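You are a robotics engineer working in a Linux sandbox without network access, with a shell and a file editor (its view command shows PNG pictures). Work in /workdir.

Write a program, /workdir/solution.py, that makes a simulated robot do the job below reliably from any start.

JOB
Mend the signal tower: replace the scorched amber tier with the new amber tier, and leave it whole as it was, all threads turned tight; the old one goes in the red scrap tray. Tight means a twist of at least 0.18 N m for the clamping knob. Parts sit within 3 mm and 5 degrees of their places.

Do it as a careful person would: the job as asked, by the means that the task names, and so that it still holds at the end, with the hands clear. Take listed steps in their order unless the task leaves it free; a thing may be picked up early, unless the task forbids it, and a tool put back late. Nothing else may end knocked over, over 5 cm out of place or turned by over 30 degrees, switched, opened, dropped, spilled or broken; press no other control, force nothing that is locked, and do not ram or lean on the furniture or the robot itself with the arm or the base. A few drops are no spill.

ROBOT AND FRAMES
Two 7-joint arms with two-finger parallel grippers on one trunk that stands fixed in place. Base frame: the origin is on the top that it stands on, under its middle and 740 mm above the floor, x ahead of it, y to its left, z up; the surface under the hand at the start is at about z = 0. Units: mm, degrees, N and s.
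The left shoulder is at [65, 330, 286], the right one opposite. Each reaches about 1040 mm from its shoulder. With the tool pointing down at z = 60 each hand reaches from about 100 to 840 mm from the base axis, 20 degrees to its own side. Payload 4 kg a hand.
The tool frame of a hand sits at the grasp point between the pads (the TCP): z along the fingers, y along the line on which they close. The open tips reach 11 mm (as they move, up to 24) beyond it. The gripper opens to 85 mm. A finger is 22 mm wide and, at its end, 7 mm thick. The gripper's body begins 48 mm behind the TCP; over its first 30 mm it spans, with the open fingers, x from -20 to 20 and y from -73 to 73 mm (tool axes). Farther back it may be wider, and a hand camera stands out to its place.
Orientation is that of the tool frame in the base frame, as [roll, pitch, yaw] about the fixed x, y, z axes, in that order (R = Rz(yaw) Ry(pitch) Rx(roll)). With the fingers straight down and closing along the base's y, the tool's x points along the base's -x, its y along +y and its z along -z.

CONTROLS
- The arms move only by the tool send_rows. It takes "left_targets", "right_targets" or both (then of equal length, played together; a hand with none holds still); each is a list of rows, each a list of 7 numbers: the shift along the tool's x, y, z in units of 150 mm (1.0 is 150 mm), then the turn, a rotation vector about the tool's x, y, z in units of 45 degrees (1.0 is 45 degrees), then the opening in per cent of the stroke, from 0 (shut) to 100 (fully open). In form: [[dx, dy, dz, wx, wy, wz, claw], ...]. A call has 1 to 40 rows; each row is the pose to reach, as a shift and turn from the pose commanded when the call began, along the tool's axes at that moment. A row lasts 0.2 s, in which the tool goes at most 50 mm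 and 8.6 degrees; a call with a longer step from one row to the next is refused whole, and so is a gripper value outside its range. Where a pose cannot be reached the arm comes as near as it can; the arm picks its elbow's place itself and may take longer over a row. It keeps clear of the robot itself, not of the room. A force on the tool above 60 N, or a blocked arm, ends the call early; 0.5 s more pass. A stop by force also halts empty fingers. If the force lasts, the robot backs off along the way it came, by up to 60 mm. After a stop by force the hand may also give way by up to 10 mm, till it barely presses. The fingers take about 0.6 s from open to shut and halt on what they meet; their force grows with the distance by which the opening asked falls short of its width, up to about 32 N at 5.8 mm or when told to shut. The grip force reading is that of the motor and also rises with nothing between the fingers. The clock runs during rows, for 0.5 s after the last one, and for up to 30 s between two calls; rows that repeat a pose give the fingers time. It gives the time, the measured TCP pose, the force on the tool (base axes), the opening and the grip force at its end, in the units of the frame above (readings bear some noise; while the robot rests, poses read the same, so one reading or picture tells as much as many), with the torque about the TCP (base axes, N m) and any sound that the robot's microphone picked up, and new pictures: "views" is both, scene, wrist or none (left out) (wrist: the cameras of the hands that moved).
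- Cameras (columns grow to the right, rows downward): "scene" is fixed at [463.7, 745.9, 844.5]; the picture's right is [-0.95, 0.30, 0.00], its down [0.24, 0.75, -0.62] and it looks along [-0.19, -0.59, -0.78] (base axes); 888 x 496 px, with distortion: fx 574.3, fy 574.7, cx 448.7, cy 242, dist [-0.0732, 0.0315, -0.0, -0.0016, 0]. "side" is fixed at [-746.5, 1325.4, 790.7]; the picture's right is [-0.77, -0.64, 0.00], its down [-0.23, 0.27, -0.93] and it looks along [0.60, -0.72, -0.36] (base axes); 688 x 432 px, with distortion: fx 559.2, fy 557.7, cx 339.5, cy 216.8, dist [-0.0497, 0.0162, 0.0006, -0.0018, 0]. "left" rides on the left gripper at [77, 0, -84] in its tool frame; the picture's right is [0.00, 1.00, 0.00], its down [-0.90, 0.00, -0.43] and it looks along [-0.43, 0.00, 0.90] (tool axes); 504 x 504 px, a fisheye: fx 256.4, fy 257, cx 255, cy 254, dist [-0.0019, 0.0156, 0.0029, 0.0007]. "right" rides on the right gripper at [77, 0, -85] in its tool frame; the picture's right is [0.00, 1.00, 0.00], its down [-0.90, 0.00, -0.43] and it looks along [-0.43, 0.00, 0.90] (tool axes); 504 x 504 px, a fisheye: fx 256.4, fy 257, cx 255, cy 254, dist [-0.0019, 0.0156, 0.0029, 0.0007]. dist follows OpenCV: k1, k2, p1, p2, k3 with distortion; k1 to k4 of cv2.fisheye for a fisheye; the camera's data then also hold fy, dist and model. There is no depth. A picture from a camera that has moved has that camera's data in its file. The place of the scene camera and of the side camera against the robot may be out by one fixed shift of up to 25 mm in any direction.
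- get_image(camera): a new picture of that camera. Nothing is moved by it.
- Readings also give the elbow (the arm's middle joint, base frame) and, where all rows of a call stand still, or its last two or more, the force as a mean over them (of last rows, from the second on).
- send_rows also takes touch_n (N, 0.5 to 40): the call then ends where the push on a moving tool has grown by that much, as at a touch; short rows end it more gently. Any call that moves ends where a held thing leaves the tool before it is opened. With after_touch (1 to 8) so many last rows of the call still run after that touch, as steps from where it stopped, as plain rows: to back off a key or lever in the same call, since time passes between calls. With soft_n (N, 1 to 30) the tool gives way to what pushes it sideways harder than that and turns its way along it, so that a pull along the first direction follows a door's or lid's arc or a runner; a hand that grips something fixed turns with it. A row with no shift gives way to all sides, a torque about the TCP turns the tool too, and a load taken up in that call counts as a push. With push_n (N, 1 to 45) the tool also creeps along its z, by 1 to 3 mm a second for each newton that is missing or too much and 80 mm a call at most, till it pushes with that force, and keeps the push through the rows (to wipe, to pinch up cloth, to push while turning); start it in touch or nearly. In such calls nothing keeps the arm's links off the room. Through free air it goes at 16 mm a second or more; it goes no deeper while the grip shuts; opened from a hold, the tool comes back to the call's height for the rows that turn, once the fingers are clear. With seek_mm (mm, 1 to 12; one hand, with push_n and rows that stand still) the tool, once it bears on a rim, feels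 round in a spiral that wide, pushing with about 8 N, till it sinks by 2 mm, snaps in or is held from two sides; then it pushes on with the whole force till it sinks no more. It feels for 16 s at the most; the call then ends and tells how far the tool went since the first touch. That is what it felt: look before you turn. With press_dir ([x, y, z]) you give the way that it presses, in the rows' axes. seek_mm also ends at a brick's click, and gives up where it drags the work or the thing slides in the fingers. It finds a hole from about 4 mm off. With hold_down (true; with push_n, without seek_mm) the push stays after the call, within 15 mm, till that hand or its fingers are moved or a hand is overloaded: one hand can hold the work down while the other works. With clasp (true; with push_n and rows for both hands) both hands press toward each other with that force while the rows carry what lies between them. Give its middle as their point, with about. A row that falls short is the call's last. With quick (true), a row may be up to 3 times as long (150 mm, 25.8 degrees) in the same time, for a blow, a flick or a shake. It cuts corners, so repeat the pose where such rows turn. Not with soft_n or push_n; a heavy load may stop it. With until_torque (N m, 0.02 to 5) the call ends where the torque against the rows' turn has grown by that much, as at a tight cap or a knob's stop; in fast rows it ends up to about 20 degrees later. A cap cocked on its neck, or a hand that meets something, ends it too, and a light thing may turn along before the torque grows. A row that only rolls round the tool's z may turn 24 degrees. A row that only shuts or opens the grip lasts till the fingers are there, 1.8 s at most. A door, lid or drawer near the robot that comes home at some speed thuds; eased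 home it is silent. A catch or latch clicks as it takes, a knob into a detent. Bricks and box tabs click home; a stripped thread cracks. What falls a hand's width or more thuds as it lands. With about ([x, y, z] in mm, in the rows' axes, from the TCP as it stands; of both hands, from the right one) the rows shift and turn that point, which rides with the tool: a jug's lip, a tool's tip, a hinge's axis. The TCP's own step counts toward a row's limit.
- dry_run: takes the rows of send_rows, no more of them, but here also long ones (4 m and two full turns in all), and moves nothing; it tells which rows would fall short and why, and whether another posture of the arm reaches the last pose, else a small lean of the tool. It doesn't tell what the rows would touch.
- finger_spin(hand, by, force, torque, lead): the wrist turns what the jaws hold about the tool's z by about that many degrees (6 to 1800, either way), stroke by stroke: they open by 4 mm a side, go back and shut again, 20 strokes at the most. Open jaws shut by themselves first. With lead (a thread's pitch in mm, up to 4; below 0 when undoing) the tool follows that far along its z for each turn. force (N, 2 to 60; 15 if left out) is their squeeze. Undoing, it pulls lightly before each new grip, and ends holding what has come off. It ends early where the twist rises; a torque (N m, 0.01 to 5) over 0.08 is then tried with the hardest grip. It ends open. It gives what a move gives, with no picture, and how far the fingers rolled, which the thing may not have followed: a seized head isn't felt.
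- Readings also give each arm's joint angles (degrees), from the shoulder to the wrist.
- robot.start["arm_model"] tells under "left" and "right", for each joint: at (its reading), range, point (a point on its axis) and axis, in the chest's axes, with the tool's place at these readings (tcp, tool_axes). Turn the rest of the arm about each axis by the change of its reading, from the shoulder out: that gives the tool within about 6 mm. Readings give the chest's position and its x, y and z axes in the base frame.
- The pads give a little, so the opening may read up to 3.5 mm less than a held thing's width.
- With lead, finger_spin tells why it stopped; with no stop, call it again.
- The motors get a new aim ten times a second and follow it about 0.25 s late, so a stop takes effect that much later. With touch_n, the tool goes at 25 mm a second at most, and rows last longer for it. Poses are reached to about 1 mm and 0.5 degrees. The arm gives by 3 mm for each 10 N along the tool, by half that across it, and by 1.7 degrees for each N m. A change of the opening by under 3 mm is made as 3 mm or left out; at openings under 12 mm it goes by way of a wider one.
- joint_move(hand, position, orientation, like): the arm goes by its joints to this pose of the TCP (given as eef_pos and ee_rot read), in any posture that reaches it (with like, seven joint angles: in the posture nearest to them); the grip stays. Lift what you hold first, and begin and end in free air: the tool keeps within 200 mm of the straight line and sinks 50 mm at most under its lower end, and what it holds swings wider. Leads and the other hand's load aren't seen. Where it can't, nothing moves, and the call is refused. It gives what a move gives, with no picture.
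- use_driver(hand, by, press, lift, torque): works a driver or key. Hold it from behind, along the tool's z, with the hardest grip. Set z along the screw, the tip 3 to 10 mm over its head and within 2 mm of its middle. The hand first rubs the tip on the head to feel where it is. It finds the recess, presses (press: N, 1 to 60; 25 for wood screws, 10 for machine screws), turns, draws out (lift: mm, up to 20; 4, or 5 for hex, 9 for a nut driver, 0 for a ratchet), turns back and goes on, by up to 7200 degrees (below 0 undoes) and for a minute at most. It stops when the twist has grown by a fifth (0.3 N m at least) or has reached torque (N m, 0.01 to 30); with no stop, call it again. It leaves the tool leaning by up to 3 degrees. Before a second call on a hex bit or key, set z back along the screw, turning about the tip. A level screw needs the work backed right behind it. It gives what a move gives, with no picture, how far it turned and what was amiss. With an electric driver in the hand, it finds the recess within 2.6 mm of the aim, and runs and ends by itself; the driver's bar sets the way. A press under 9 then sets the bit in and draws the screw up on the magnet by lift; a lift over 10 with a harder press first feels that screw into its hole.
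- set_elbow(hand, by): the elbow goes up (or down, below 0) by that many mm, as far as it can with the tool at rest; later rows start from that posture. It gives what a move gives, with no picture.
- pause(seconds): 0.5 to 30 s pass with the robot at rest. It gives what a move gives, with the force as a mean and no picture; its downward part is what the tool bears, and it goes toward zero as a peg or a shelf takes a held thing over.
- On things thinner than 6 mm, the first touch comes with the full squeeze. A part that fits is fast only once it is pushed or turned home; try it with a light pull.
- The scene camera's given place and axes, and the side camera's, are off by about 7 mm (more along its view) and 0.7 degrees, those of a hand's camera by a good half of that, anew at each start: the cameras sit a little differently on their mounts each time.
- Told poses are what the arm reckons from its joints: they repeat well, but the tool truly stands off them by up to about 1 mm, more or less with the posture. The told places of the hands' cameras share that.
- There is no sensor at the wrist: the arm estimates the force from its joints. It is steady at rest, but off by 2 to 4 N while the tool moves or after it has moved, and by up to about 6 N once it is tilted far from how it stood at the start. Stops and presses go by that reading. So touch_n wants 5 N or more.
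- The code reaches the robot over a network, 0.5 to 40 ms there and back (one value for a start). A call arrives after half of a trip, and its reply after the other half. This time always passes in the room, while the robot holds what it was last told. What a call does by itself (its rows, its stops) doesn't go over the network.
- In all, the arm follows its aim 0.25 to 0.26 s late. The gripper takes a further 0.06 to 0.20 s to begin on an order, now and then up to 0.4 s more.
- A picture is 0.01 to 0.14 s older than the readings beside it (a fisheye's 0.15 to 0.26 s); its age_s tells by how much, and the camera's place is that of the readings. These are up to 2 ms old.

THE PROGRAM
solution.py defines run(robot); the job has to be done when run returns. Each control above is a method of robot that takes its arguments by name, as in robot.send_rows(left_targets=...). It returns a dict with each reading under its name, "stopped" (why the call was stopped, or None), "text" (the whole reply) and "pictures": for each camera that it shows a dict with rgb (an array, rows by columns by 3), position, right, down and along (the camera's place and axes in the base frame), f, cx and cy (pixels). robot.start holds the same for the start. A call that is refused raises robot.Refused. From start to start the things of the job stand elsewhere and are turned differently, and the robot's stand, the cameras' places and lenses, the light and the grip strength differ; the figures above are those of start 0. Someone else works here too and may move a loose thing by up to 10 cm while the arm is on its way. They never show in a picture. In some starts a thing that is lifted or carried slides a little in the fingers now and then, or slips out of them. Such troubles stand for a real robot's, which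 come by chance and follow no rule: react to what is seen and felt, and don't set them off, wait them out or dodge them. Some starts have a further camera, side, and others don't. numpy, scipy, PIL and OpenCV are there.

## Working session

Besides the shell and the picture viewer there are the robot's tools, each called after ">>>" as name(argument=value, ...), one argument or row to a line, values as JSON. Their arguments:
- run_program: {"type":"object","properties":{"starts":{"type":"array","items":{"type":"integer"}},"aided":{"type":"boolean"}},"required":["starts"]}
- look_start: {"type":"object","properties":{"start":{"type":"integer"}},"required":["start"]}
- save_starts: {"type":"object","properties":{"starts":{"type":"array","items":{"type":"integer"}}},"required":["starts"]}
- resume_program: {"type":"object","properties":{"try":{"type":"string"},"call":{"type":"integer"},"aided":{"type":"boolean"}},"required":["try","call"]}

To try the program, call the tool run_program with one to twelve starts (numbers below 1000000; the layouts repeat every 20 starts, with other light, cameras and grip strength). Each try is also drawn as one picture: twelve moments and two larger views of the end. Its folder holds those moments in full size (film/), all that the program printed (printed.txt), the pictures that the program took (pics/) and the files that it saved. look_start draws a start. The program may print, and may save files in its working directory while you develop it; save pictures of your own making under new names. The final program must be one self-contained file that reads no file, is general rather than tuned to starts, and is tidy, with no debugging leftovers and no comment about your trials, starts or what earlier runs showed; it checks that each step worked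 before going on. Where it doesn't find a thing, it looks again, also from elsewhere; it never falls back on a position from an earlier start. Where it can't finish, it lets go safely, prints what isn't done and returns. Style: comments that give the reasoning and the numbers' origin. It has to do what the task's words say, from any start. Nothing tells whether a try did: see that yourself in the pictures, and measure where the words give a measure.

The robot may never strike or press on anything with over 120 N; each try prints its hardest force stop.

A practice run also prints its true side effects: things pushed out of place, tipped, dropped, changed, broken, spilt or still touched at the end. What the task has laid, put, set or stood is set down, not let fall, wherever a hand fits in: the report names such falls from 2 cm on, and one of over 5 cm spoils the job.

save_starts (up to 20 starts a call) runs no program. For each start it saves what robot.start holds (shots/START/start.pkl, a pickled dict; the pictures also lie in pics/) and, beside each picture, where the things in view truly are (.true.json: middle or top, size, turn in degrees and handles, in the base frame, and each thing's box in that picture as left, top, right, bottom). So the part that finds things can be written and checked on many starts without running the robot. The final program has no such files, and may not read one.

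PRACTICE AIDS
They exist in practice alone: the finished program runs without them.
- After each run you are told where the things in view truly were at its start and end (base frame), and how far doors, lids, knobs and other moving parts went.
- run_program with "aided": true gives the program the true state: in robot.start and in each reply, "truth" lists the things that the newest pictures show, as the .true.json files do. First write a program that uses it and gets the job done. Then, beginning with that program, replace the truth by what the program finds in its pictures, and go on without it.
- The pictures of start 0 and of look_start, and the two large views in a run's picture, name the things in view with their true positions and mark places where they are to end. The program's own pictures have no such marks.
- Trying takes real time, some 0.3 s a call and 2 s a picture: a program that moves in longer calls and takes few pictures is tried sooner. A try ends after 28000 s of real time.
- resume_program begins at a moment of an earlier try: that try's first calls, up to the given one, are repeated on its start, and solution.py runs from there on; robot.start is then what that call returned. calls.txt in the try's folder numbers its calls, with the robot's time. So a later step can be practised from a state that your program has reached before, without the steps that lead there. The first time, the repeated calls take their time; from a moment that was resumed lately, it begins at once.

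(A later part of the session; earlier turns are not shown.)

View /workdir/v/m0.png

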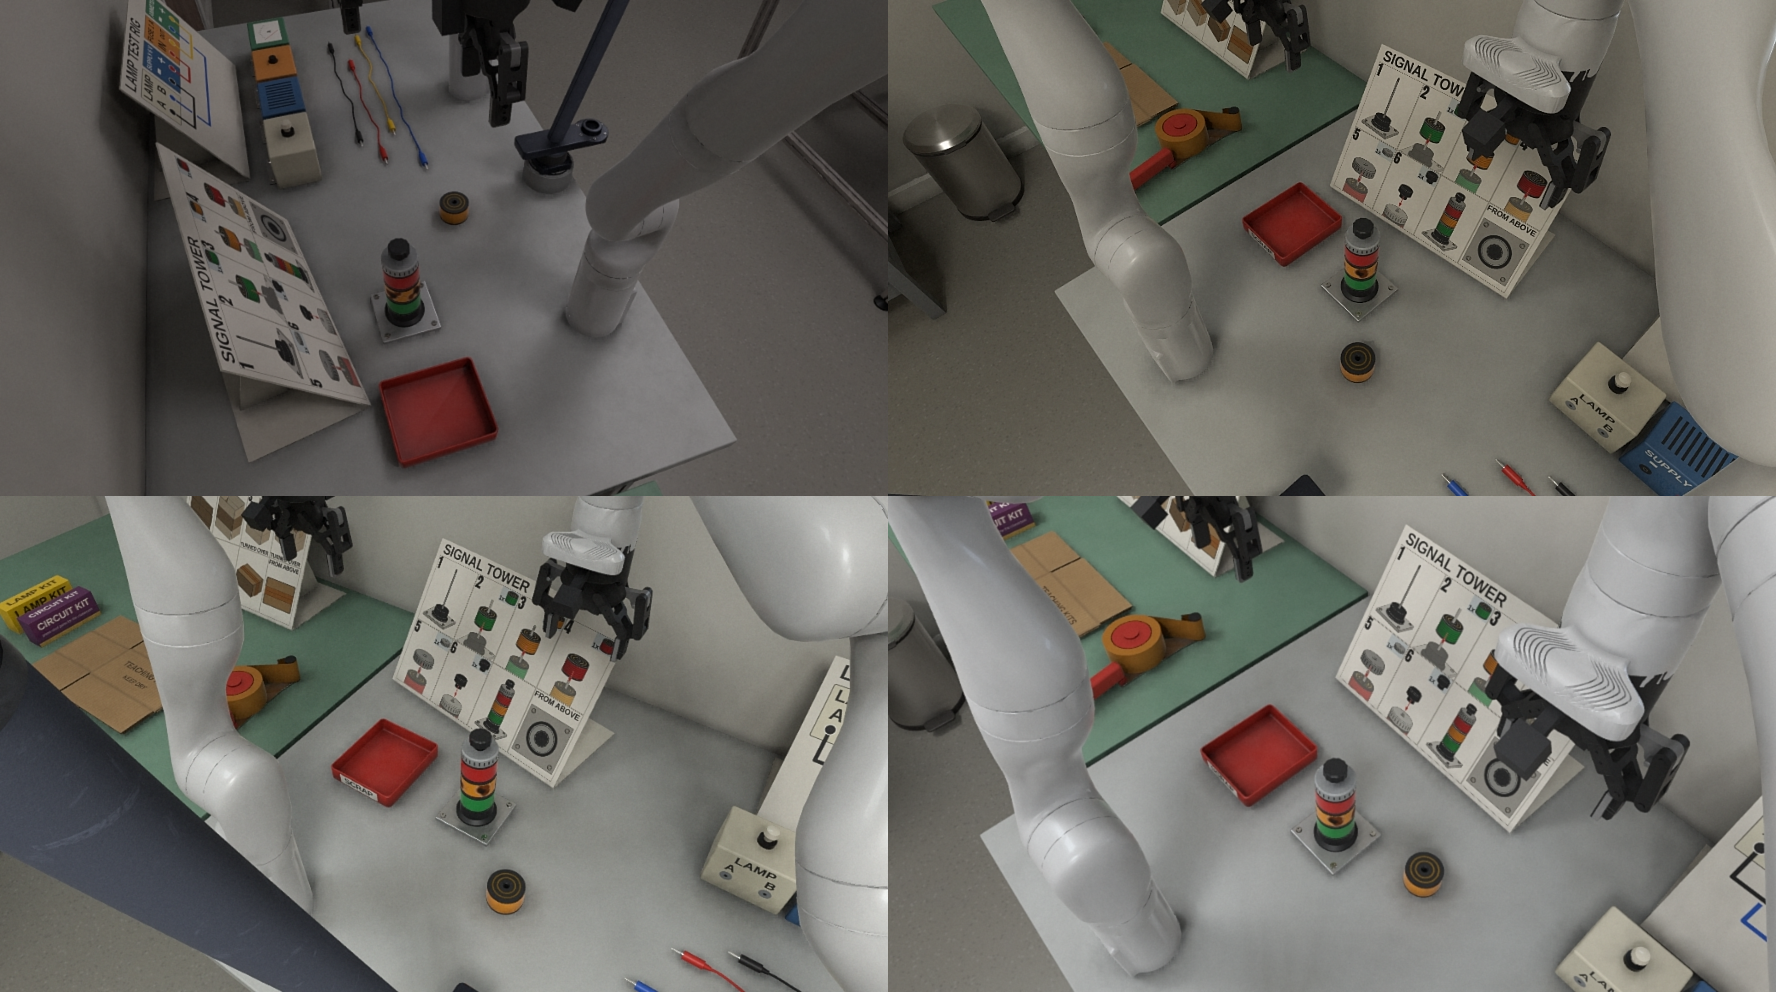

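View /workdir/v/m1.png

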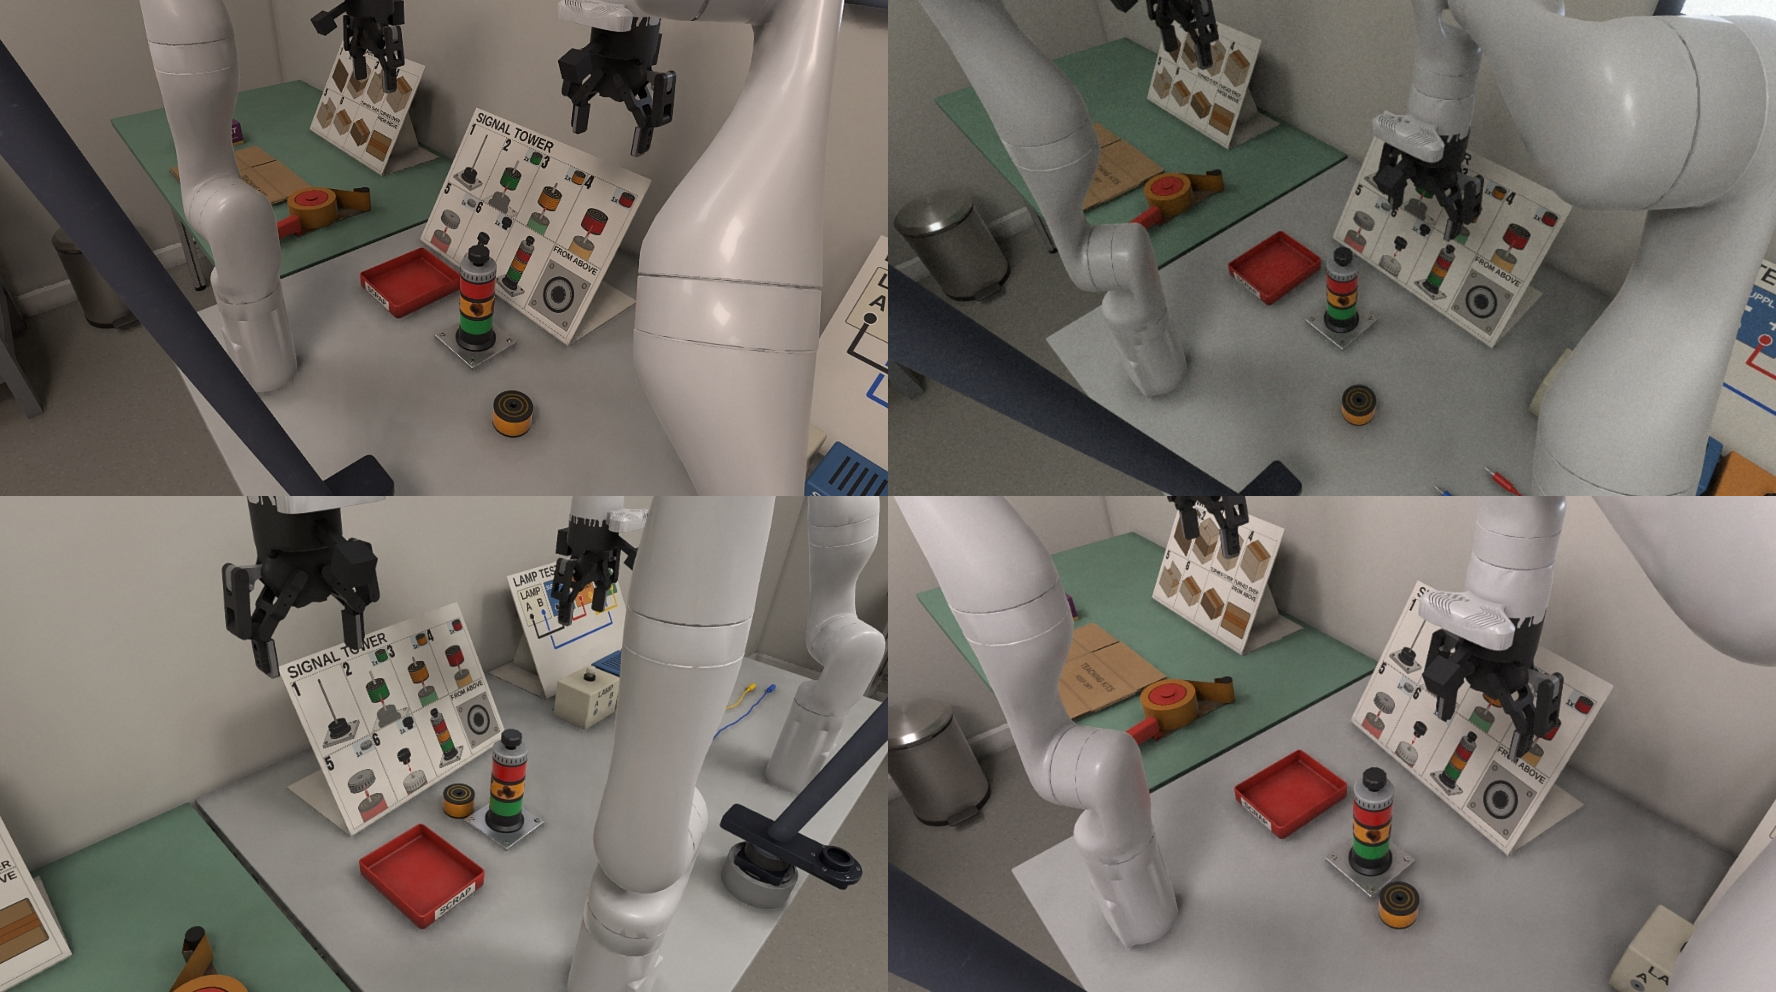

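View /workdir/v/m2.png

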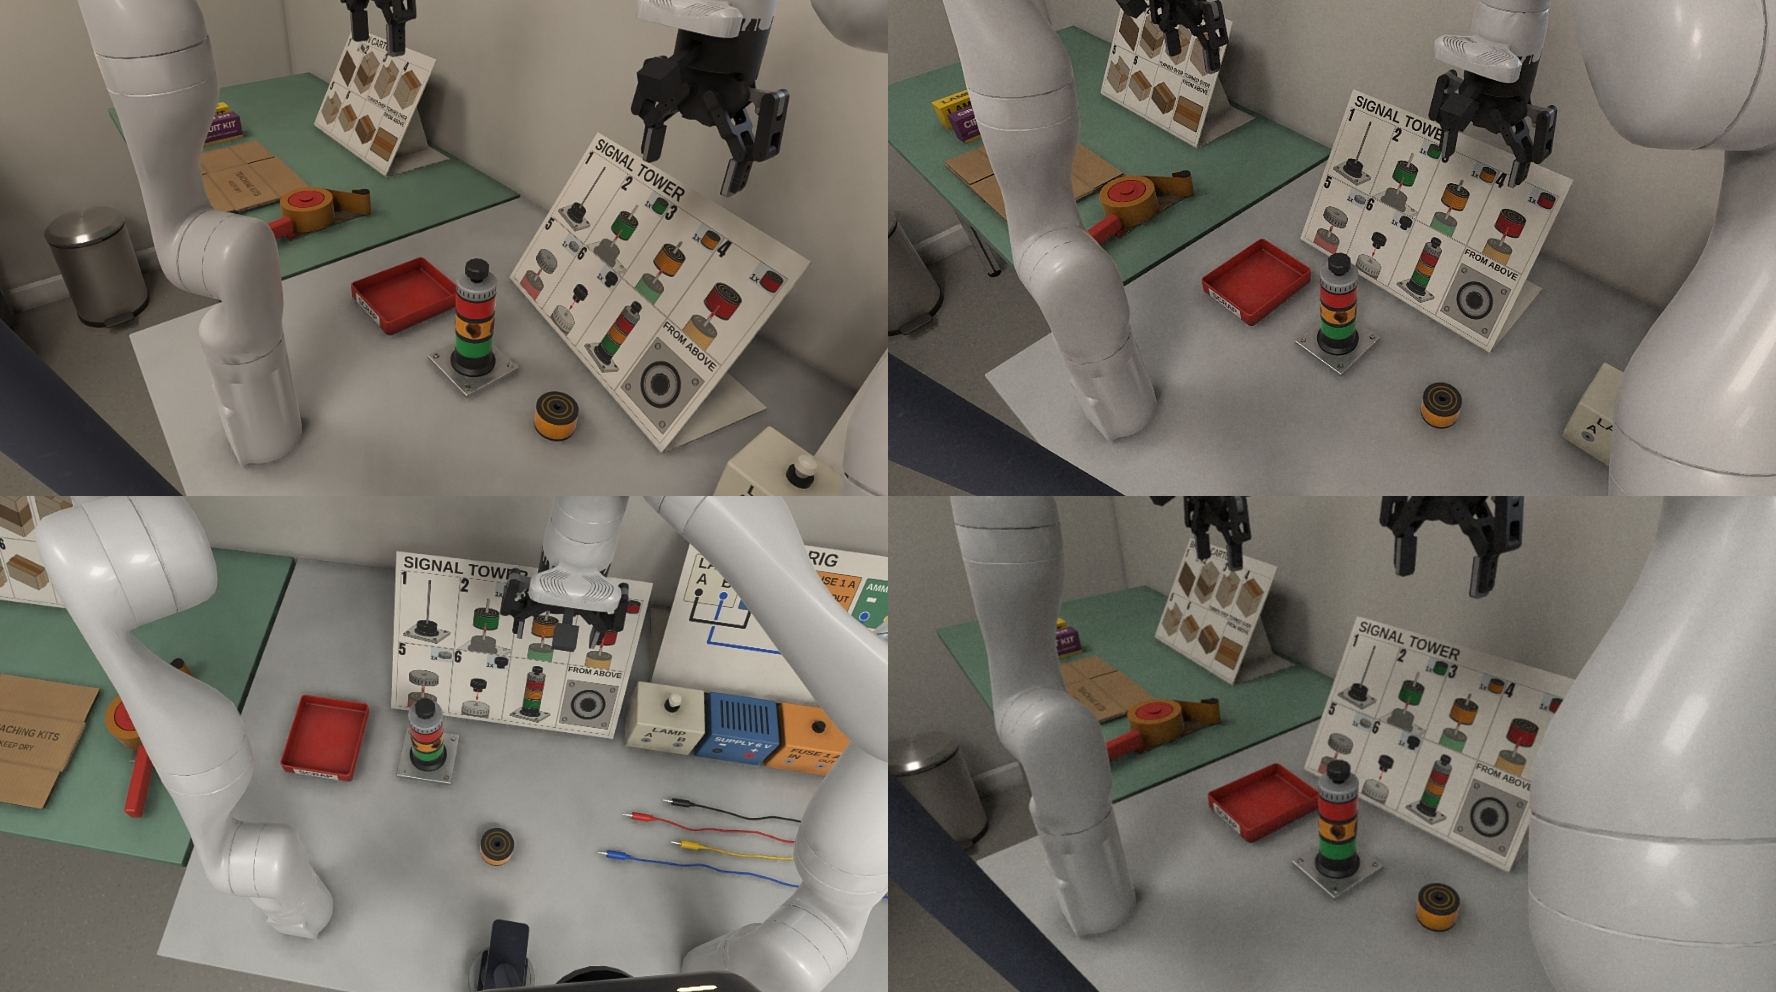

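View /workdir/v/m3.png

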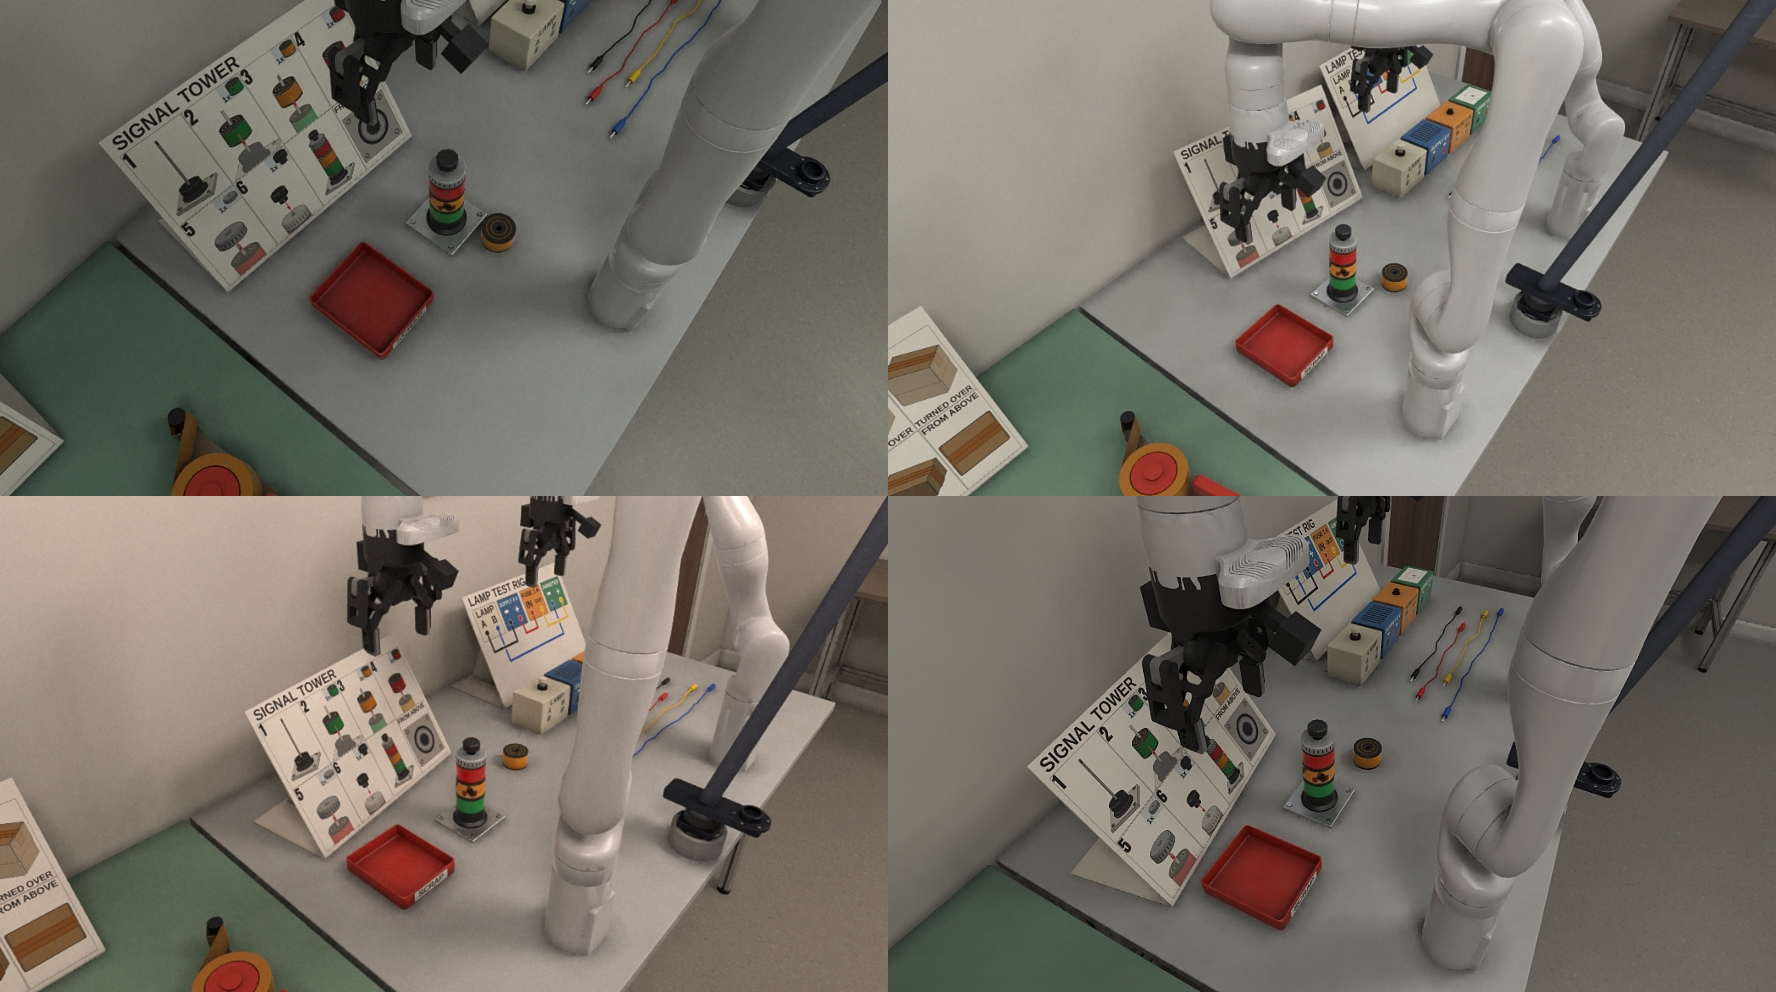

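View /workdir/v/m4.png

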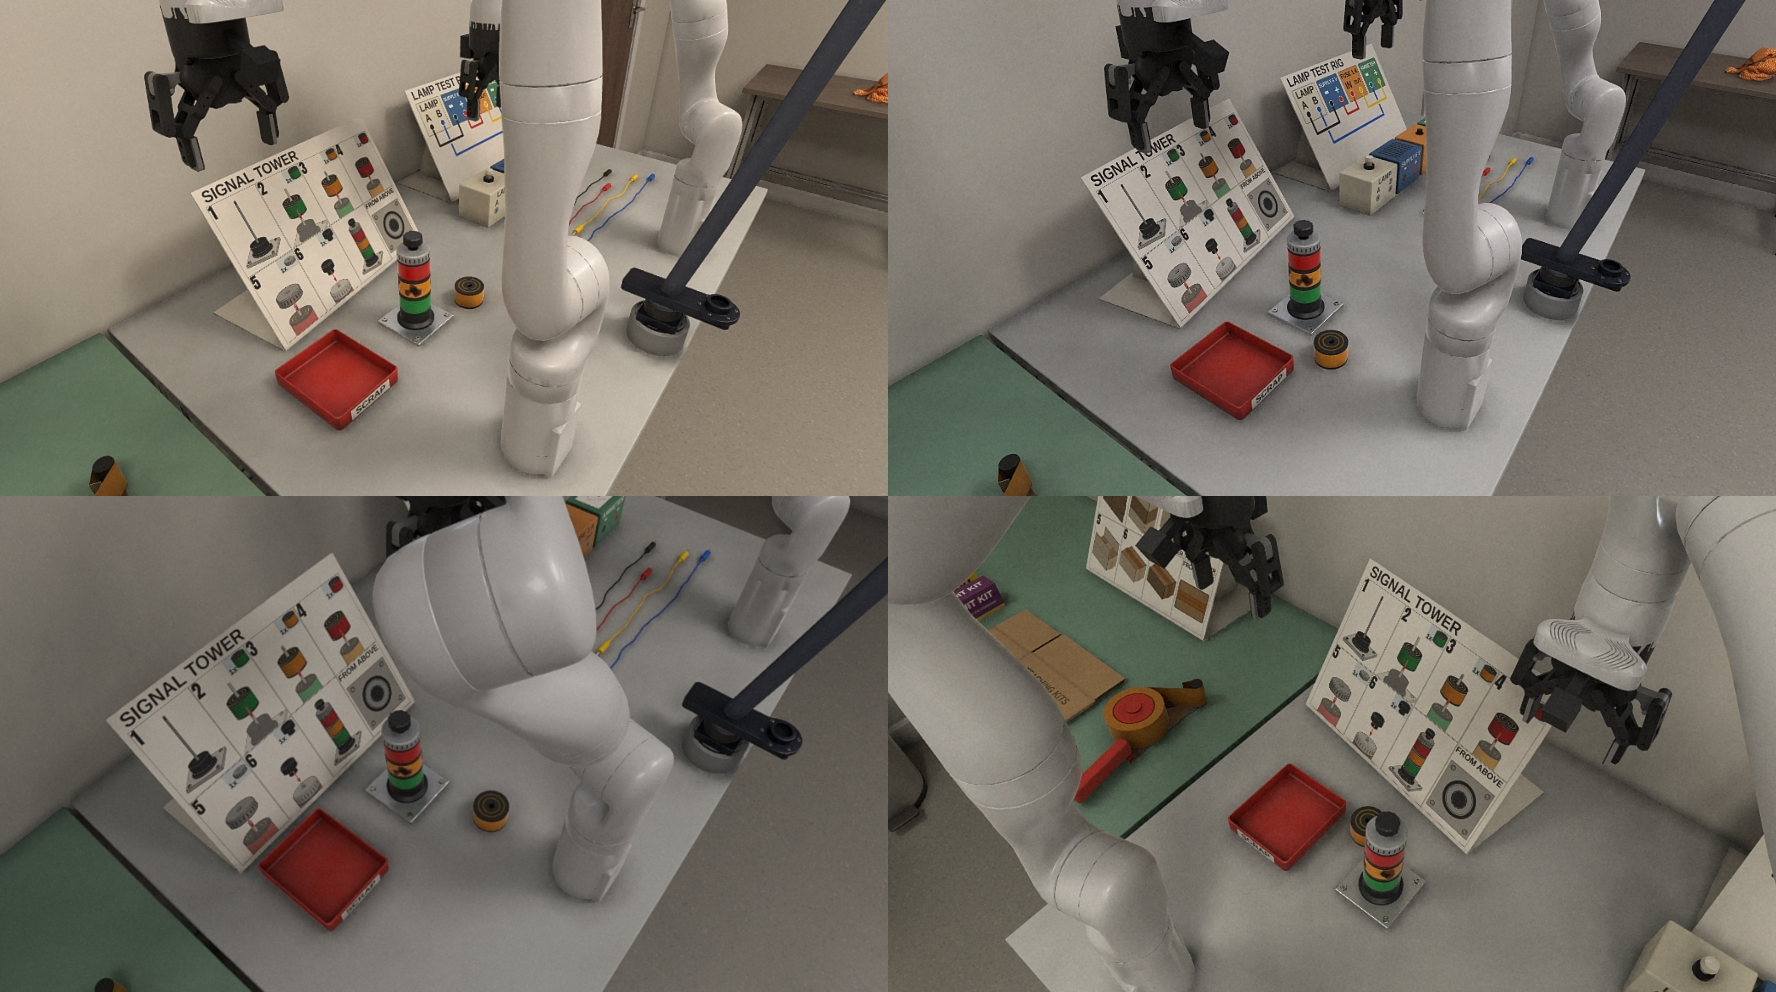

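```bash
cd /workdir; cat > lib0.py <<'EOF'
import numpy as np, cv2, json, pickle
from scipy.spatial.transform import Rotation as Rot
def Rof(e): return Rot.from_euler('xyz', e, degrees=True).as_matrix()
def down(yaw=0, pitch=0):
    return Rot.from_euler('z',yaw,degrees=True).as_matrix() @ Rot.from_euler('y',pitch,degrees=True).as_matrix() @ np.diag([-1.,1,-1])
class Arm:
    def __init__(s, robot, hand='left'):
        s.robot=robot; s.h=hand; s.r=robot.start; s.claw=100*s.r[hand+'_gripper_width']/85 if s.r[hand+'_gripper_width']<84 else 100
    @property
    def p(s): return np.array(s.r[s.h+'_eef_pos'])
    @property
    def R(s): return Rof(s.r[s.h+'_ee_rot'])
    @property
    def w(s): return s.r[s.h+'_gripper_width']
    def show(s,tag=''):
        r=s.r;h=s.h
        print(tag,'t',r['time'],'p',r[h+'_eef_pos'],r[h+'_ee_rot'],'F',r[h+'_contact_force'],'T',r[h+'_torque'],'w',r[h+'_gripper_width'],r[h+'_grip_force'],'stop',r['stopped'], {k:v for k,v in r.items() if not k.startswith(('left','right','chest')) and k not in('time','text','pictures','stopped','truth','arm_model')})
    def go(s,p=None,R=None,claw=None,step=40,hold=1,**kw):
        p0,R0=s.p,s.R
        p=p0 if p is None else np.array(p,float); R=R0 if R is None else R
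        if claw is not None: s.claw=claw
        d=R0.T@(p-p0); w=Rot.from_matrix(R0.T@R).as_rotvec(degrees=True)
        n=int(max(1,np.ceil(np.linalg.norm(d)/step),np.ceil(np.linalg.norm(w)/8)))
        rows=[[*(d*k/n/150),*(w*k/n/45),s.claw] for k in range(1,n+1)]
        rows+= [rows[-1]]*hold
        rows=[[float(x) for x in r] for r in rows]
        s.r=s.robot.send_rows(**{s.h+'_targets':rows[:40]},**kw)
        return s.r
    def pic(s,name,cam=None):
        cam=cam or s.h
        r=s.robot.get_image(camera=cam)
        p=r['pictures'][cam]
        pickle.dump((p,r.get('truth'),s.p,s.R),open(name+'.pkl','wb'))
        cv2.imwrite(name+'.png',p['rgb'][:,:,::-1])
        return p
def truth(r): return {t['name']:t for t in r['truth']} if isinstance(r['truth'],list) else r['truth']
EOF
cat > e1.py <<'EOF'
def run(robot):
    print(robot.start['truth'])
    print([m for m in dir(robot) if not m.startswith('_')])
    a=Arm(robot); b=Arm(robot,'right')
    b.go([373,-200,464]); b.show()
    a.r=b.r
    a.go([400,230,330],down(0,-25)); a.show(); a.pic('leaf1')
    a.go([470,130,300],down(0,-25)); a.show(); a.pic('leaf2')
    a.go([470,300,300],down(0,-25)); a.show(); a.pic('leaf3')
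    a.go([365,230,330],down()); a.show(); a.pic('top0')
    a.go([365,230,230],down()); a.show(); a.pic('top1')
    a.go([365,230,300],down()); a.show()
    a.go([216,42,300],down(-40)); a.show()
    a.go([216,42,70],down(-40)); a.show(); a.pic('amber')
    print(a.r['text'])
    a.go([216,42,300],down(-40)); a.show()
EOF
cat lib0.py e1.py > solution.py
```

```text
(no output)
```

>>> run_program(
  starts=[0],
  aided=true,
)

```text
start 0: the program ran to its end; ended at 17 s after 16 calls; force stops 0; side effects: none; picture: runs/002_start0/film.png
truly, at the start (base frame, mm): green tier middle [365.0, 230.0, 54.0], turned -90.0 degrees; amber tier middle [216.0, 42.0, 18.0], turned 136.0 degrees; red tier middle [365.0, 230.0, 126.0], turned -90.0 degrees; buzzer middle [365.0, 230.0, 152.0], turned -90.0 degrees; clamping knob middle [365.0, 230.0, 172.0], turned -90.0 degrees; scorched amber tier middle [365.0, 230.0, 90.0], turned -90.0 degrees; red scrap tray top [365.0, 420.0, 4.0], turned -90.0 degrees
truly, at the end (base frame, mm): green tier middle [365.0, 230.0, 54.0], turned -90.0 degrees; amber tier middle [216.0, 42.0, 18.0], turned 136.0 degrees; red tier middle [365.0, 230.0, 126.0], turned -90.0 degrees; buzzer middle [365.0, 230.0, 152.0], turned -90.0 degrees; clamping knob middle [365.0, 230.0, 172.0], turned -90.0 degrees; scorched amber tier middle [365.0, 230.0, 90.0], turned -90.0 degrees; red scrap tray top [365.0, 420.0, 4.0], turned -90.0 degrees; blue plug middle [232.0, -115.0, 6.0], turned 179.0 degrees; red plug middle [308.0, -155.0, 6.0], turned 179.0 degrees; yellow plug middle [270.0, -240.0, 6.0], turned 179.0 degrees; black plug middle [346.0, -225.0, 6.0], turned 179.0 degrees; tower leaflet middle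 [588.0, 188.0, 133.0], turned -80.0 degrees
oot_top_z': [108.0, 144.0]}, {'name': 'buzzer', 'centre': [365.0, 230.0, 152.0], 'size': [56.0, 56.0, 16.0], 'yaw': -90.0, 'tilt': 0, 'foot_top_z': [144.0, 160.0]}, {'name': 'clamping knob', 'centre': [365.0, 230.0, 172.0], 'size': [32.0, 32.0, 25.0], 'yaw': -90.0, 'tilt': 0, 'foot_top_z': [160.0, 185.0]}, {'name': 'scorched amber tier', 'centre': [365.0, 230.0, 90.0], 'size': [56.0, 56.0, 36.0], 'yaw': -90.0, 'tilt': 0, 'foot_top_z': [72.0, 108.0]}, {'name': 'red scrap tray', 'top': [365.0, 420.0, 4.0], 'size': [118.0, 138.0], 'yaw': -90.0}]
['Refused', 'start']
 t 2.2 p [372.6, -200.6, 464.6] [179.8, 0.1, 179.9] F [-0.8, 2.5, -0.2] T [-0.34, -0.11, 0.09] w 85.1 0.2 stop None {}
 t 3.9 p [399.9, 230.3, 329.9] [179.9, 24.9, 179.8] F [-2.0, 1.0, 0.2] T [0.15, -0.2, 0.16] w 85.1 0.1 stop None {}
 t 5.4 p [470.8, 129.5, 300.2] [-180.0, 24.9, 179.9] F [-2.3, 1.0, -0.1] T [-0.06, -0.31, -0.11] w 85.1 0.0 stop None {}
 t 7.1 p [468.7, 300.8, 299.8] [-179.9, 24.9, -179.8] F [-1.1, -1.0, -0.5] T [0.24, -0.23, 0.04] w 85.1 0.0 stop None {}
 t 8.7 p [365.6, 229.3, 329.8] [179.8, 0.4, 179.8] F [0.1, 0.8, -0.3] T [0.0, 0.07, -0.05] w 85.1 0.1 stop None {}
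 t 10.0 p [363.9, 229.5, 230.0] [-179.9, -0.1, -179.7] F [0.2, 0.3, 0.3] T [0.11, 0.12, 0.06] w 85.1 0.1 stop None {}
 t 11.2 p [365.5, 230.5, 299.7] [-179.8, 0.1, 179.9] F [0.1, -0.1, -1.0] T [0.07, 0.06, -0.05] w 85.1 0.1 stop None {}
 t 13.3 p [216.1, 41.9, 299.4] [-180.0, -0.1, 140.0] F [0.6, 0.1, 0.5] T [0.02, 0.28, 0.03] w 85.1 0.1 stop None {}
 t 15.2 p [216.2, 42.7, 70.5] [-180.0, -0.1, 140.0] F [-0.5, 0.8, 0.0] T [-0.07, -0.12, 0.06] w 85.1 0.1 stop None {}
time: 15.2
left_eef_pos: [216.2, 42.7, 70.5]
left_ee_rot: [-180.0, -0.1, 140.0]
left_contact_force: [-0.5, 0.8, 0.0]
left_torque: [-0.07, -0.12, 0.06]
left_gripper_width: 85.1
left_grip_force: 0.1
left_joint angles: [70.1, 26.7, 11.6, 127.4, -11.5, 26.9, 170.6]
left_elbow: [130.0, 152.9, 661.0]
right_eef_pos: [372.8, -199.9, 464.7]
right_ee_rot: [179.9, 0.1, 179.9]
right_contact_force: [-1.0, 2.5, -0.2]
right_torque: [-0.39, -0.11, 0.07]
right_gripper_width: 85.1
right_grip_force: 0.0
right_joint angles: [27.2, 4.2, 5.5, 73.2, -0.4, 102.5, 158.1]
right_elbow: [89.8, -320.9, 705.2]
left joints allow a turn about the tool's z of: [90.0, -230.0]
chest position: [-0.2, -0.2, 285.8]
chest axes: [[1.0, 0.0, 0.0], [0.0, 1.0, 0.0], [0.0, 0.0, 1.0]]
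 t 17.2 p [215.5, 41.5, 299.8] [-179.9, 0.0, 140.1] F [0.2, 0.1, -0.5] T [0.0, 0.16, -0.09] w 85.1 0.0 stop None {}
```

```bash
cd /workdir; ls runs/002_start0 runs/002_start0/*/; cat runs/002_start0/calls.txt | cut -c1-200 | head -8; head -c 600 runs/002_start0/printed.txt
```

```text
runs/002_start0:
amber.pkl
amber.png
calls.txt
film
film.png
leaf1.pkl
leaf1.png
leaf2.pkl
leaf2.png
leaf3.pkl
leaf3.png
pics
printed.txt
solution.py
top0.pkl
top0.png
top1.pkl
top1.png

runs/002_start0/film/:
00_0s.png
01_0s.png
02_5s.png
03_5s.png
04_5s.png
05_11s.png
06_11s.png
07_17s.png
08_17s.png
09_17s.png
10_17s.png
11_17s.png

runs/002_start0/pics/:
000_left.json
000_left.png
000_right.json
000_right.png
000_scene.json
000_scene.png
000_side.json
000_side.png
003_left.json
003_left.png
006_left.json
006_left.png
008_left.json
008_left.png
010_left.json
010_left.png
012_left.json
012_left.png
017_left.json
017_left.png
1 2.2 s send_rows
2 3.9 s send_rows
3 3.9 s get_image
4 5.4 s send_rows
5 5.4 s get_image
6 7.1 s send_rows
7 7.1 s get_image
8 8.7 s send_rows
[{'name': 'green tier', 'centre': [365.0, 230.0, 54.0], 'size': [56.0, 56.0, 36.0], 'yaw': -90.0, 'tilt': 0, 'foot_top_z': [36.0, 72.0]}, {'name': 'amber tier', 'centre': [216.0, 42.0, 18.0], 'size': [56.0, 56.0, 36.0], 'yaw': 136.0, 'tilt': 0, 'foot_top_z': [0.0, 36.0]}, {'name': 'red tier', 'centre': [365.0, 230.0, 126.0], 'size': [56.0, 56.0, 36.0], 'yaw': -90.0, 'tilt': 0, 'foot_top_z': [108.0, 144.0]}, {'name': 'buzzer', 'centre': [365.0, 230.0, 152.0], 'size': [56.0, 56.0, 16.0], 'yaw': -90.0, 'tilt': 0, 'foot_top_z': [144.0, 160.0]}, {'name': 'clamping knob', 'centre': [365.0, 230.0, 17
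```

```bash
cd /workdir; cat > mont.py <<'EOF'
import sys, cv2, numpy as np
# usage: mont.py out cols scale files...   (file[:x0,y0,x1,y1])
out,cols,sc=sys.argv[1],int(sys.argv[2]),float(sys.argv[3])
ims=[]
for f in sys.argv[4:]:
    crop=None
    if ':' in f: f,c=f.split(':'); crop=list(map(int,c.split(',')))
    im=cv2.imread(f)
    if crop: im=im[crop[1]:crop[3],crop[0]:crop[2]]
    ims.append(cv2.resize(im,None,fx=sc,fy=sc,interpolation=cv2.INTER_CUBIC if sc>1 else cv2.INTER_AREA))
h=max(i.shape[0] for i in ims); w=max(i.shape[1] for i in ims)
rows=(len(ims)+cols-1)//cols
M=np.zeros((rows*h,cols*w,3),np.uint8)
for k,i in enumerate(ims): M[k//cols*h:k//cols*h+i.shape[0],k%cols*w:k%cols*w+i.shape[1]]=i
cv2.imwrite(out,M)
EOF
R=runs/002_start0; python3 - <<'EOF'
import cv2,numpy as np
R='runs/002_start0/'
ims=[cv2.resize(cv2.imread(R+f'leaf{k}.png')[::-1,::-1][140:500,60:450],None,fx=2.2,fy=2.2,interpolation=cv2.INTER_CUBIC) for k in (3,2)]
cv2.imwrite('v/a.png',np.hstack(ims))
EOF
python3 mont.py v/b.png 2 1.6 $R/top1.png $R/amber.png
```

```text
(no output)
```

View /workdir/v/a.png

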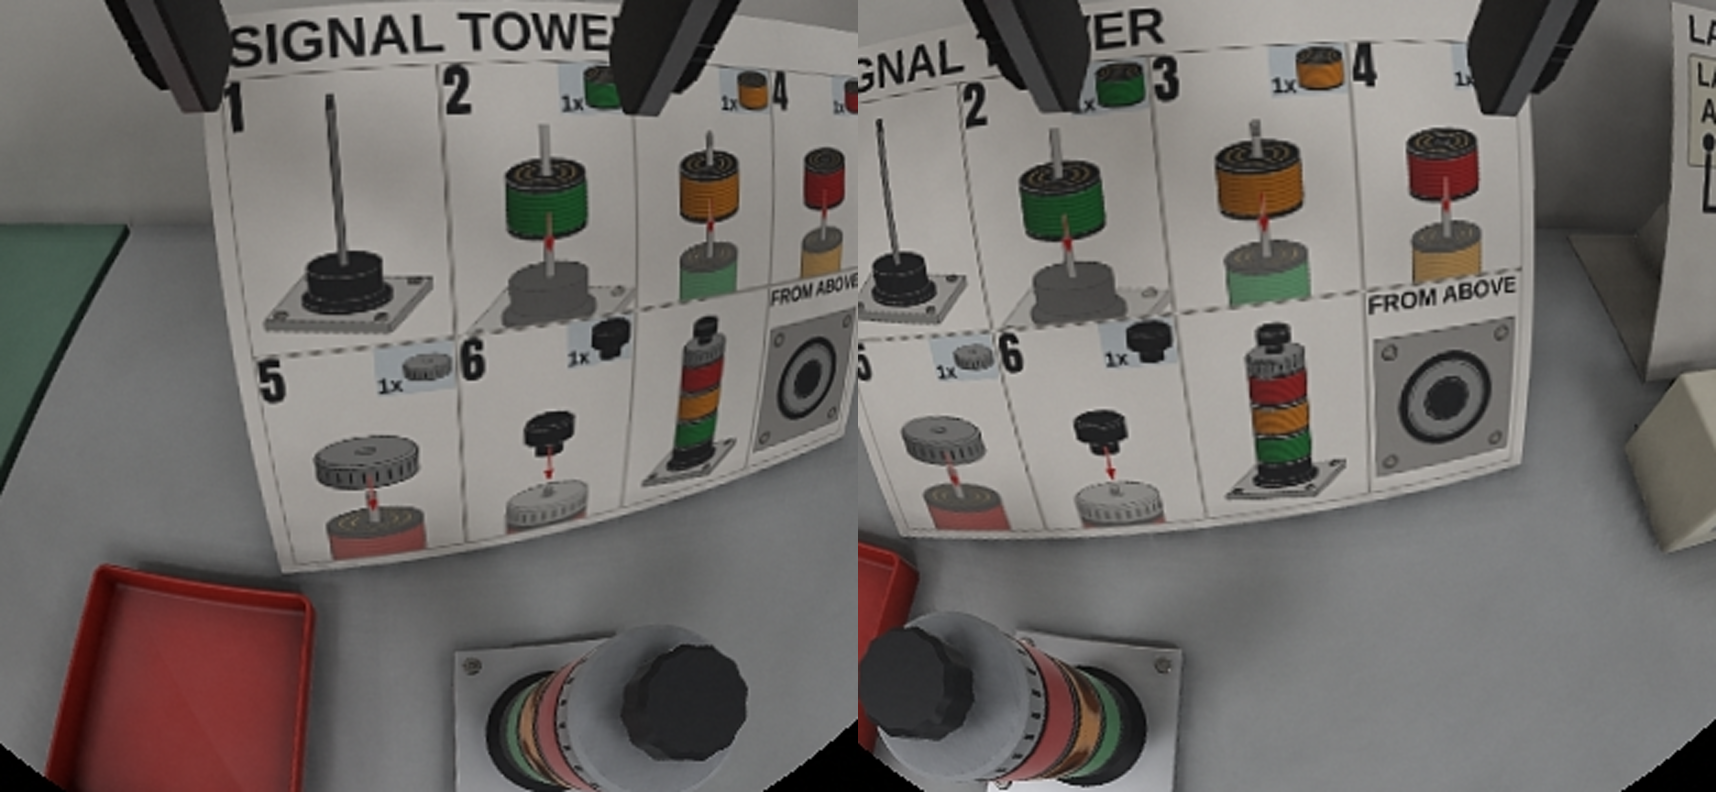

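View /workdir/v/b.png

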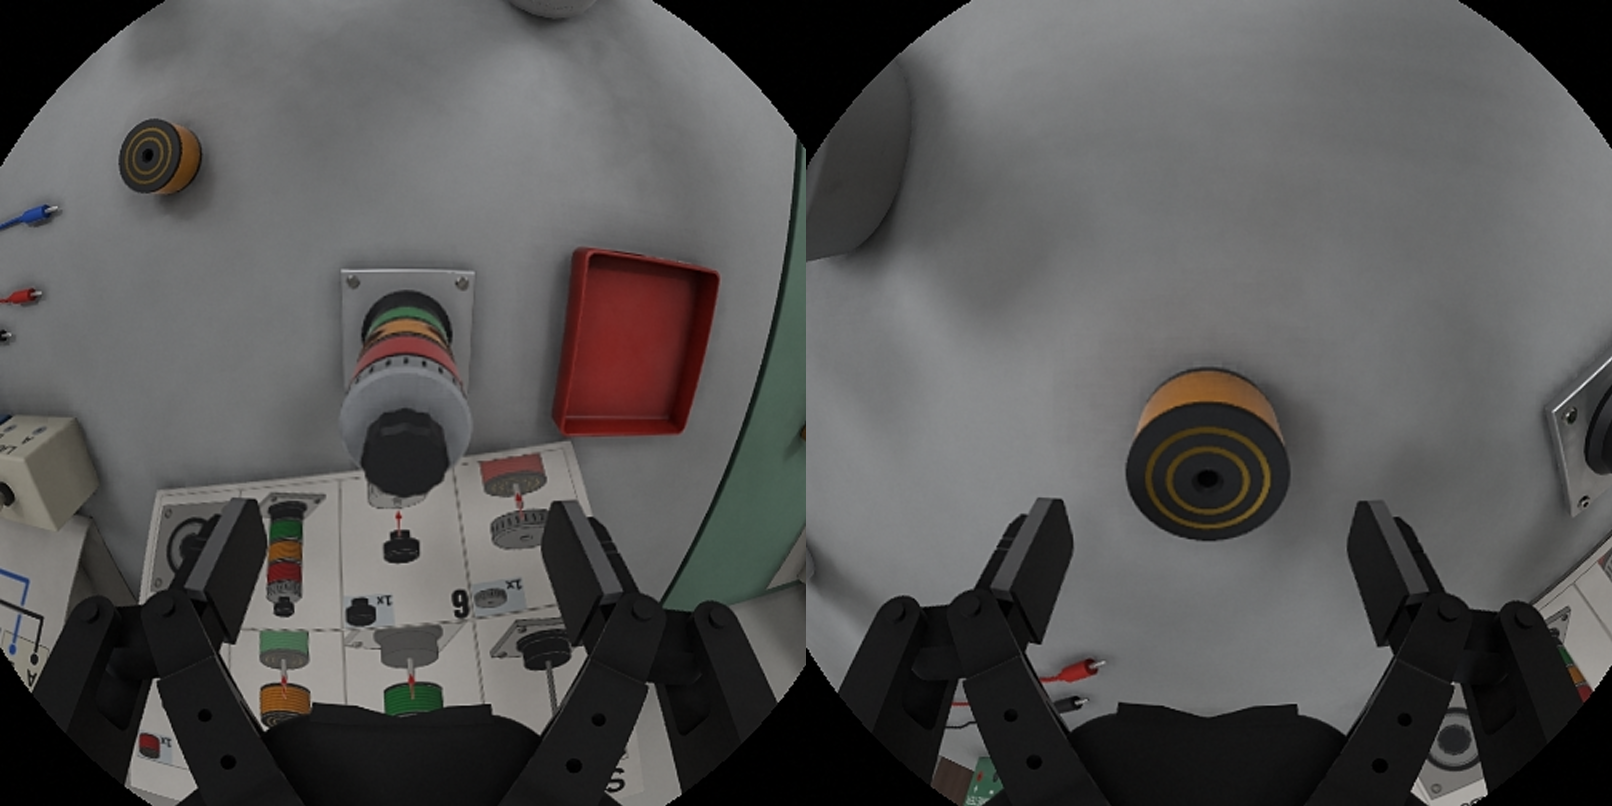

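```bash
cd /workdir; cat >> lib0.py <<'EOF'
def tr(a,*names):
    r=a.robot.get_image(camera='scene')
    T=truth(r)
    for n in names:
        for k,t in T.items():
            if k.startswith(n): print('   TRUE',k,t.get('centre'),t['yaw'],t.get('tilt'),t.get('foot_top_z'))
    return T
def extra(r):
    return [l for l in r['text'].split('\n') if not l.startswith(('left_','right_','chest','time'))]
EOF
cat > e1.py <<'EOF'
def run(robot):
    a=Arm(robot); b=Arm(robot,'right')
    b.go([373,-200,464]); a.r=b.r
    a.go([365,230,240],down(),claw=60); a.show()
    a.go([365,230,187],down(),step=15); a.show()
    a.go([365,230,187],down(),step=15); a.show(); a.pic('k0')
    for k in range(14):
        a.r=robot.finger_spin(hand='left',by=-180,force=25,torque=0.6,lead=-1.25); a.show('spin'); print(extra(a.r))
        tr(a,'clamp','buzz')
        if a.w<34: break
    a.claw=0
    a.go(a.p+[0,0,30],step=5); a.show(); a.pic('k1'); a.pic('k1s','scene');tr(a,'clamp')
EOF
cat lib0.py e1.py > solution.py
```

```text
(no output)
```

>>> run_program(
  starts=[0],
  aided=true,
)

```text
start 0: the program ran to its end; ended at 264 s after 35 calls; force stops 0; side effects: st knob is still touched; picture: runs/003_start0/film.png
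truly, at the start (base frame, mm): green tier middle [365.0, 230.0, 54.0], turned -90.0 degrees; amber tier middle [216.0, 42.0, 18.0], turned 136.0 degrees; red tier middle [365.0, 230.0, 126.0], turned -90.0 degrees; buzzer middle [365.0, 230.0, 152.0], turned -90.0 degrees; clamping knob middle [365.0, 230.0, 172.0], turned -90.0 degrees; scorched amber tier middle [365.0, 230.0, 90.0], turned -90.0 degrees; red scrap tray top [365.0, 420.0, 4.0], turned -90.0 degrees
truly, at the end (base frame, mm): green tier middle [365.0, 230.0, 54.0], turned -90.0 degrees; amber tier middle [216.0, 42.0, 18.0], turned 136.0 degrees; red tier middle [365.0, 230.0, 126.0], turned -90.0 degrees; buzzer middle [365.0, 230.0, 152.0], turned -90.0 degrees; clamping knob middle [366.0, 230.0, 215.0], turned 86.0 degrees; scorched amber tier middle [365.0, 230.0, 90.0], turned -90.0 degrees; red scrap tray top [365.0, 420.0, 4.0], turned -90.0 degrees; tower leaflet middle [588.0, 188.0, 133.0], turned -80.0 degrees; scrap tray middle [365.0, 420.0, 15.0], turned -90.0 degrees; blue plug middle [232.0, -115.0, 6.0], turned 179.0 degrees
w 47.2 0.0 stop None {'fingers rolled': -180.0, 'strokes': 2}
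['fingers rolled: -180.0', 'strokes: 2']
   TRUE clamping knob [365.0, 230.0, 176.0] 91.0 0 [163.0, 188.0]
   TRUE buzzer [365.0, 230.0, 152.0] -90.0 0 [144.0, 160.0]
spin t 158.2 p [364.9, 229.6, 191.7] [179.5, -0.2, -179.0] F [-0.4, 1.0, 0.0] T [0.02, 0.11, -0.07] w 47.2 0.2 stop None {'fingers rolled': -180.0, 'strokes': 2}
['fingers rolled: -180.0', 'strokes: 2']
   TRUE clamping knob [365.0, 230.0, 176.0] -89.0 0 [164.0, 189.0]
   TRUE buzzer [365.0, 230.0, 152.0] -90.0 0 [144.0, 160.0]
spin t 179.4 p [364.7, 229.6, 192.2] [179.9, -0.7, -178.8] F [-0.3, -0.6, -0.1] T [0.06, 0.03, 0.03] w 47.2 0.1 stop None {'fingers rolled': -180.0, 'strokes': 2}
['fingers rolled: -180.0', 'strokes: 2']
   TRUE clamping knob [365.0, 230.0, 177.0] 91.0 0 [164.0, 189.0]
   TRUE buzzer [365.0, 230.0, 152.0] -90.0 0 [144.0, 160.0]
spin t 200.6 p [364.7, 230.0, 193.0] [-179.5, -0.8, -178.7] F [-0.1, 0.3, -0.3] T [0.06, 0.08, 0.02] w 47.2 0.1 stop None {'fingers rolled': -180.0, 'strokes': 2}
['fingers rolled: -180.0', 'strokes: 2']
   TRUE clamping knob [365.0, 230.0, 177.0] -89.0 0 [165.0, 190.0]
   TRUE buzzer [365.0, 230.0, 152.0] -90.0 0 [144.0, 160.0]
spin t 221.8 p [365.2, 229.8, 193.7] [-179.2, -0.6, -178.6] F [-1.0, 0.7, -0.4] T [-0.06, -0.11, 0.07] w 47.2 0.1 stop None {'fingers rolled': -180.0, 'strokes': 2}
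['fingers rolled: -180.0', 'strokes: 2']
   TRUE clamping knob [365.0, 230.0, 178.0] 91.0 0 [165.0, 190.0]
   TRUE buzzer [365.0, 230.0, 152.0] -90.0 0 [144.0, 160.0]
spin t 242.8 p [365.7, 229.8, 194.2] [-179.1, -0.5, -178.9] F [0.0, 0.5, -1.0] T [-0.09, 0.26, 0.01] w 47.2 0.1 stop None {'fingers rolled': -180.0, 'strokes': 2}
['fingers rolled: -180.0', 'strokes: 2']
   TRUE clamping knob [365.0, 230.0, 178.0] -89.0 0 [166.0, 191.0]
   TRUE buzzer [365.0, 230.0, 152.0] -90.0 0 [144.0, 160.0]
spin t 261.9 p [365.4, 229.8, 200.1] [-178.9, -0.5, -178.7] F [-0.8, 0.5, -1.1] T [0.03, 0.03, -0.06] w 31.7 31.7 stop it has come off its thread and is still held {'fingers rolled': -180.0, 'strokes': 2}
['fingers rolled: -180.0', 'strokes: 2', 'stopped: it has come off its thread and is still held']
   TRUE clamping knob [365.0, 230.0, 185.0] 86.0 2 [172.0, 198.0]
   TRUE buzzer [365.0, 230.0, 152.0] -90.0 0 [144.0, 160.0]
 t 263.8 p [365.7, 229.8, 230.2] [-178.9, -0.5, -178.7] F [0.1, 0.7, -1.4] T [-0.02, 0.19, 0.01] w 31.7 31.5 stop None {}
   TRUE clamping knob [366.0, 230.0, 215.0] 86.0 2 [202.0, 228.0]
```

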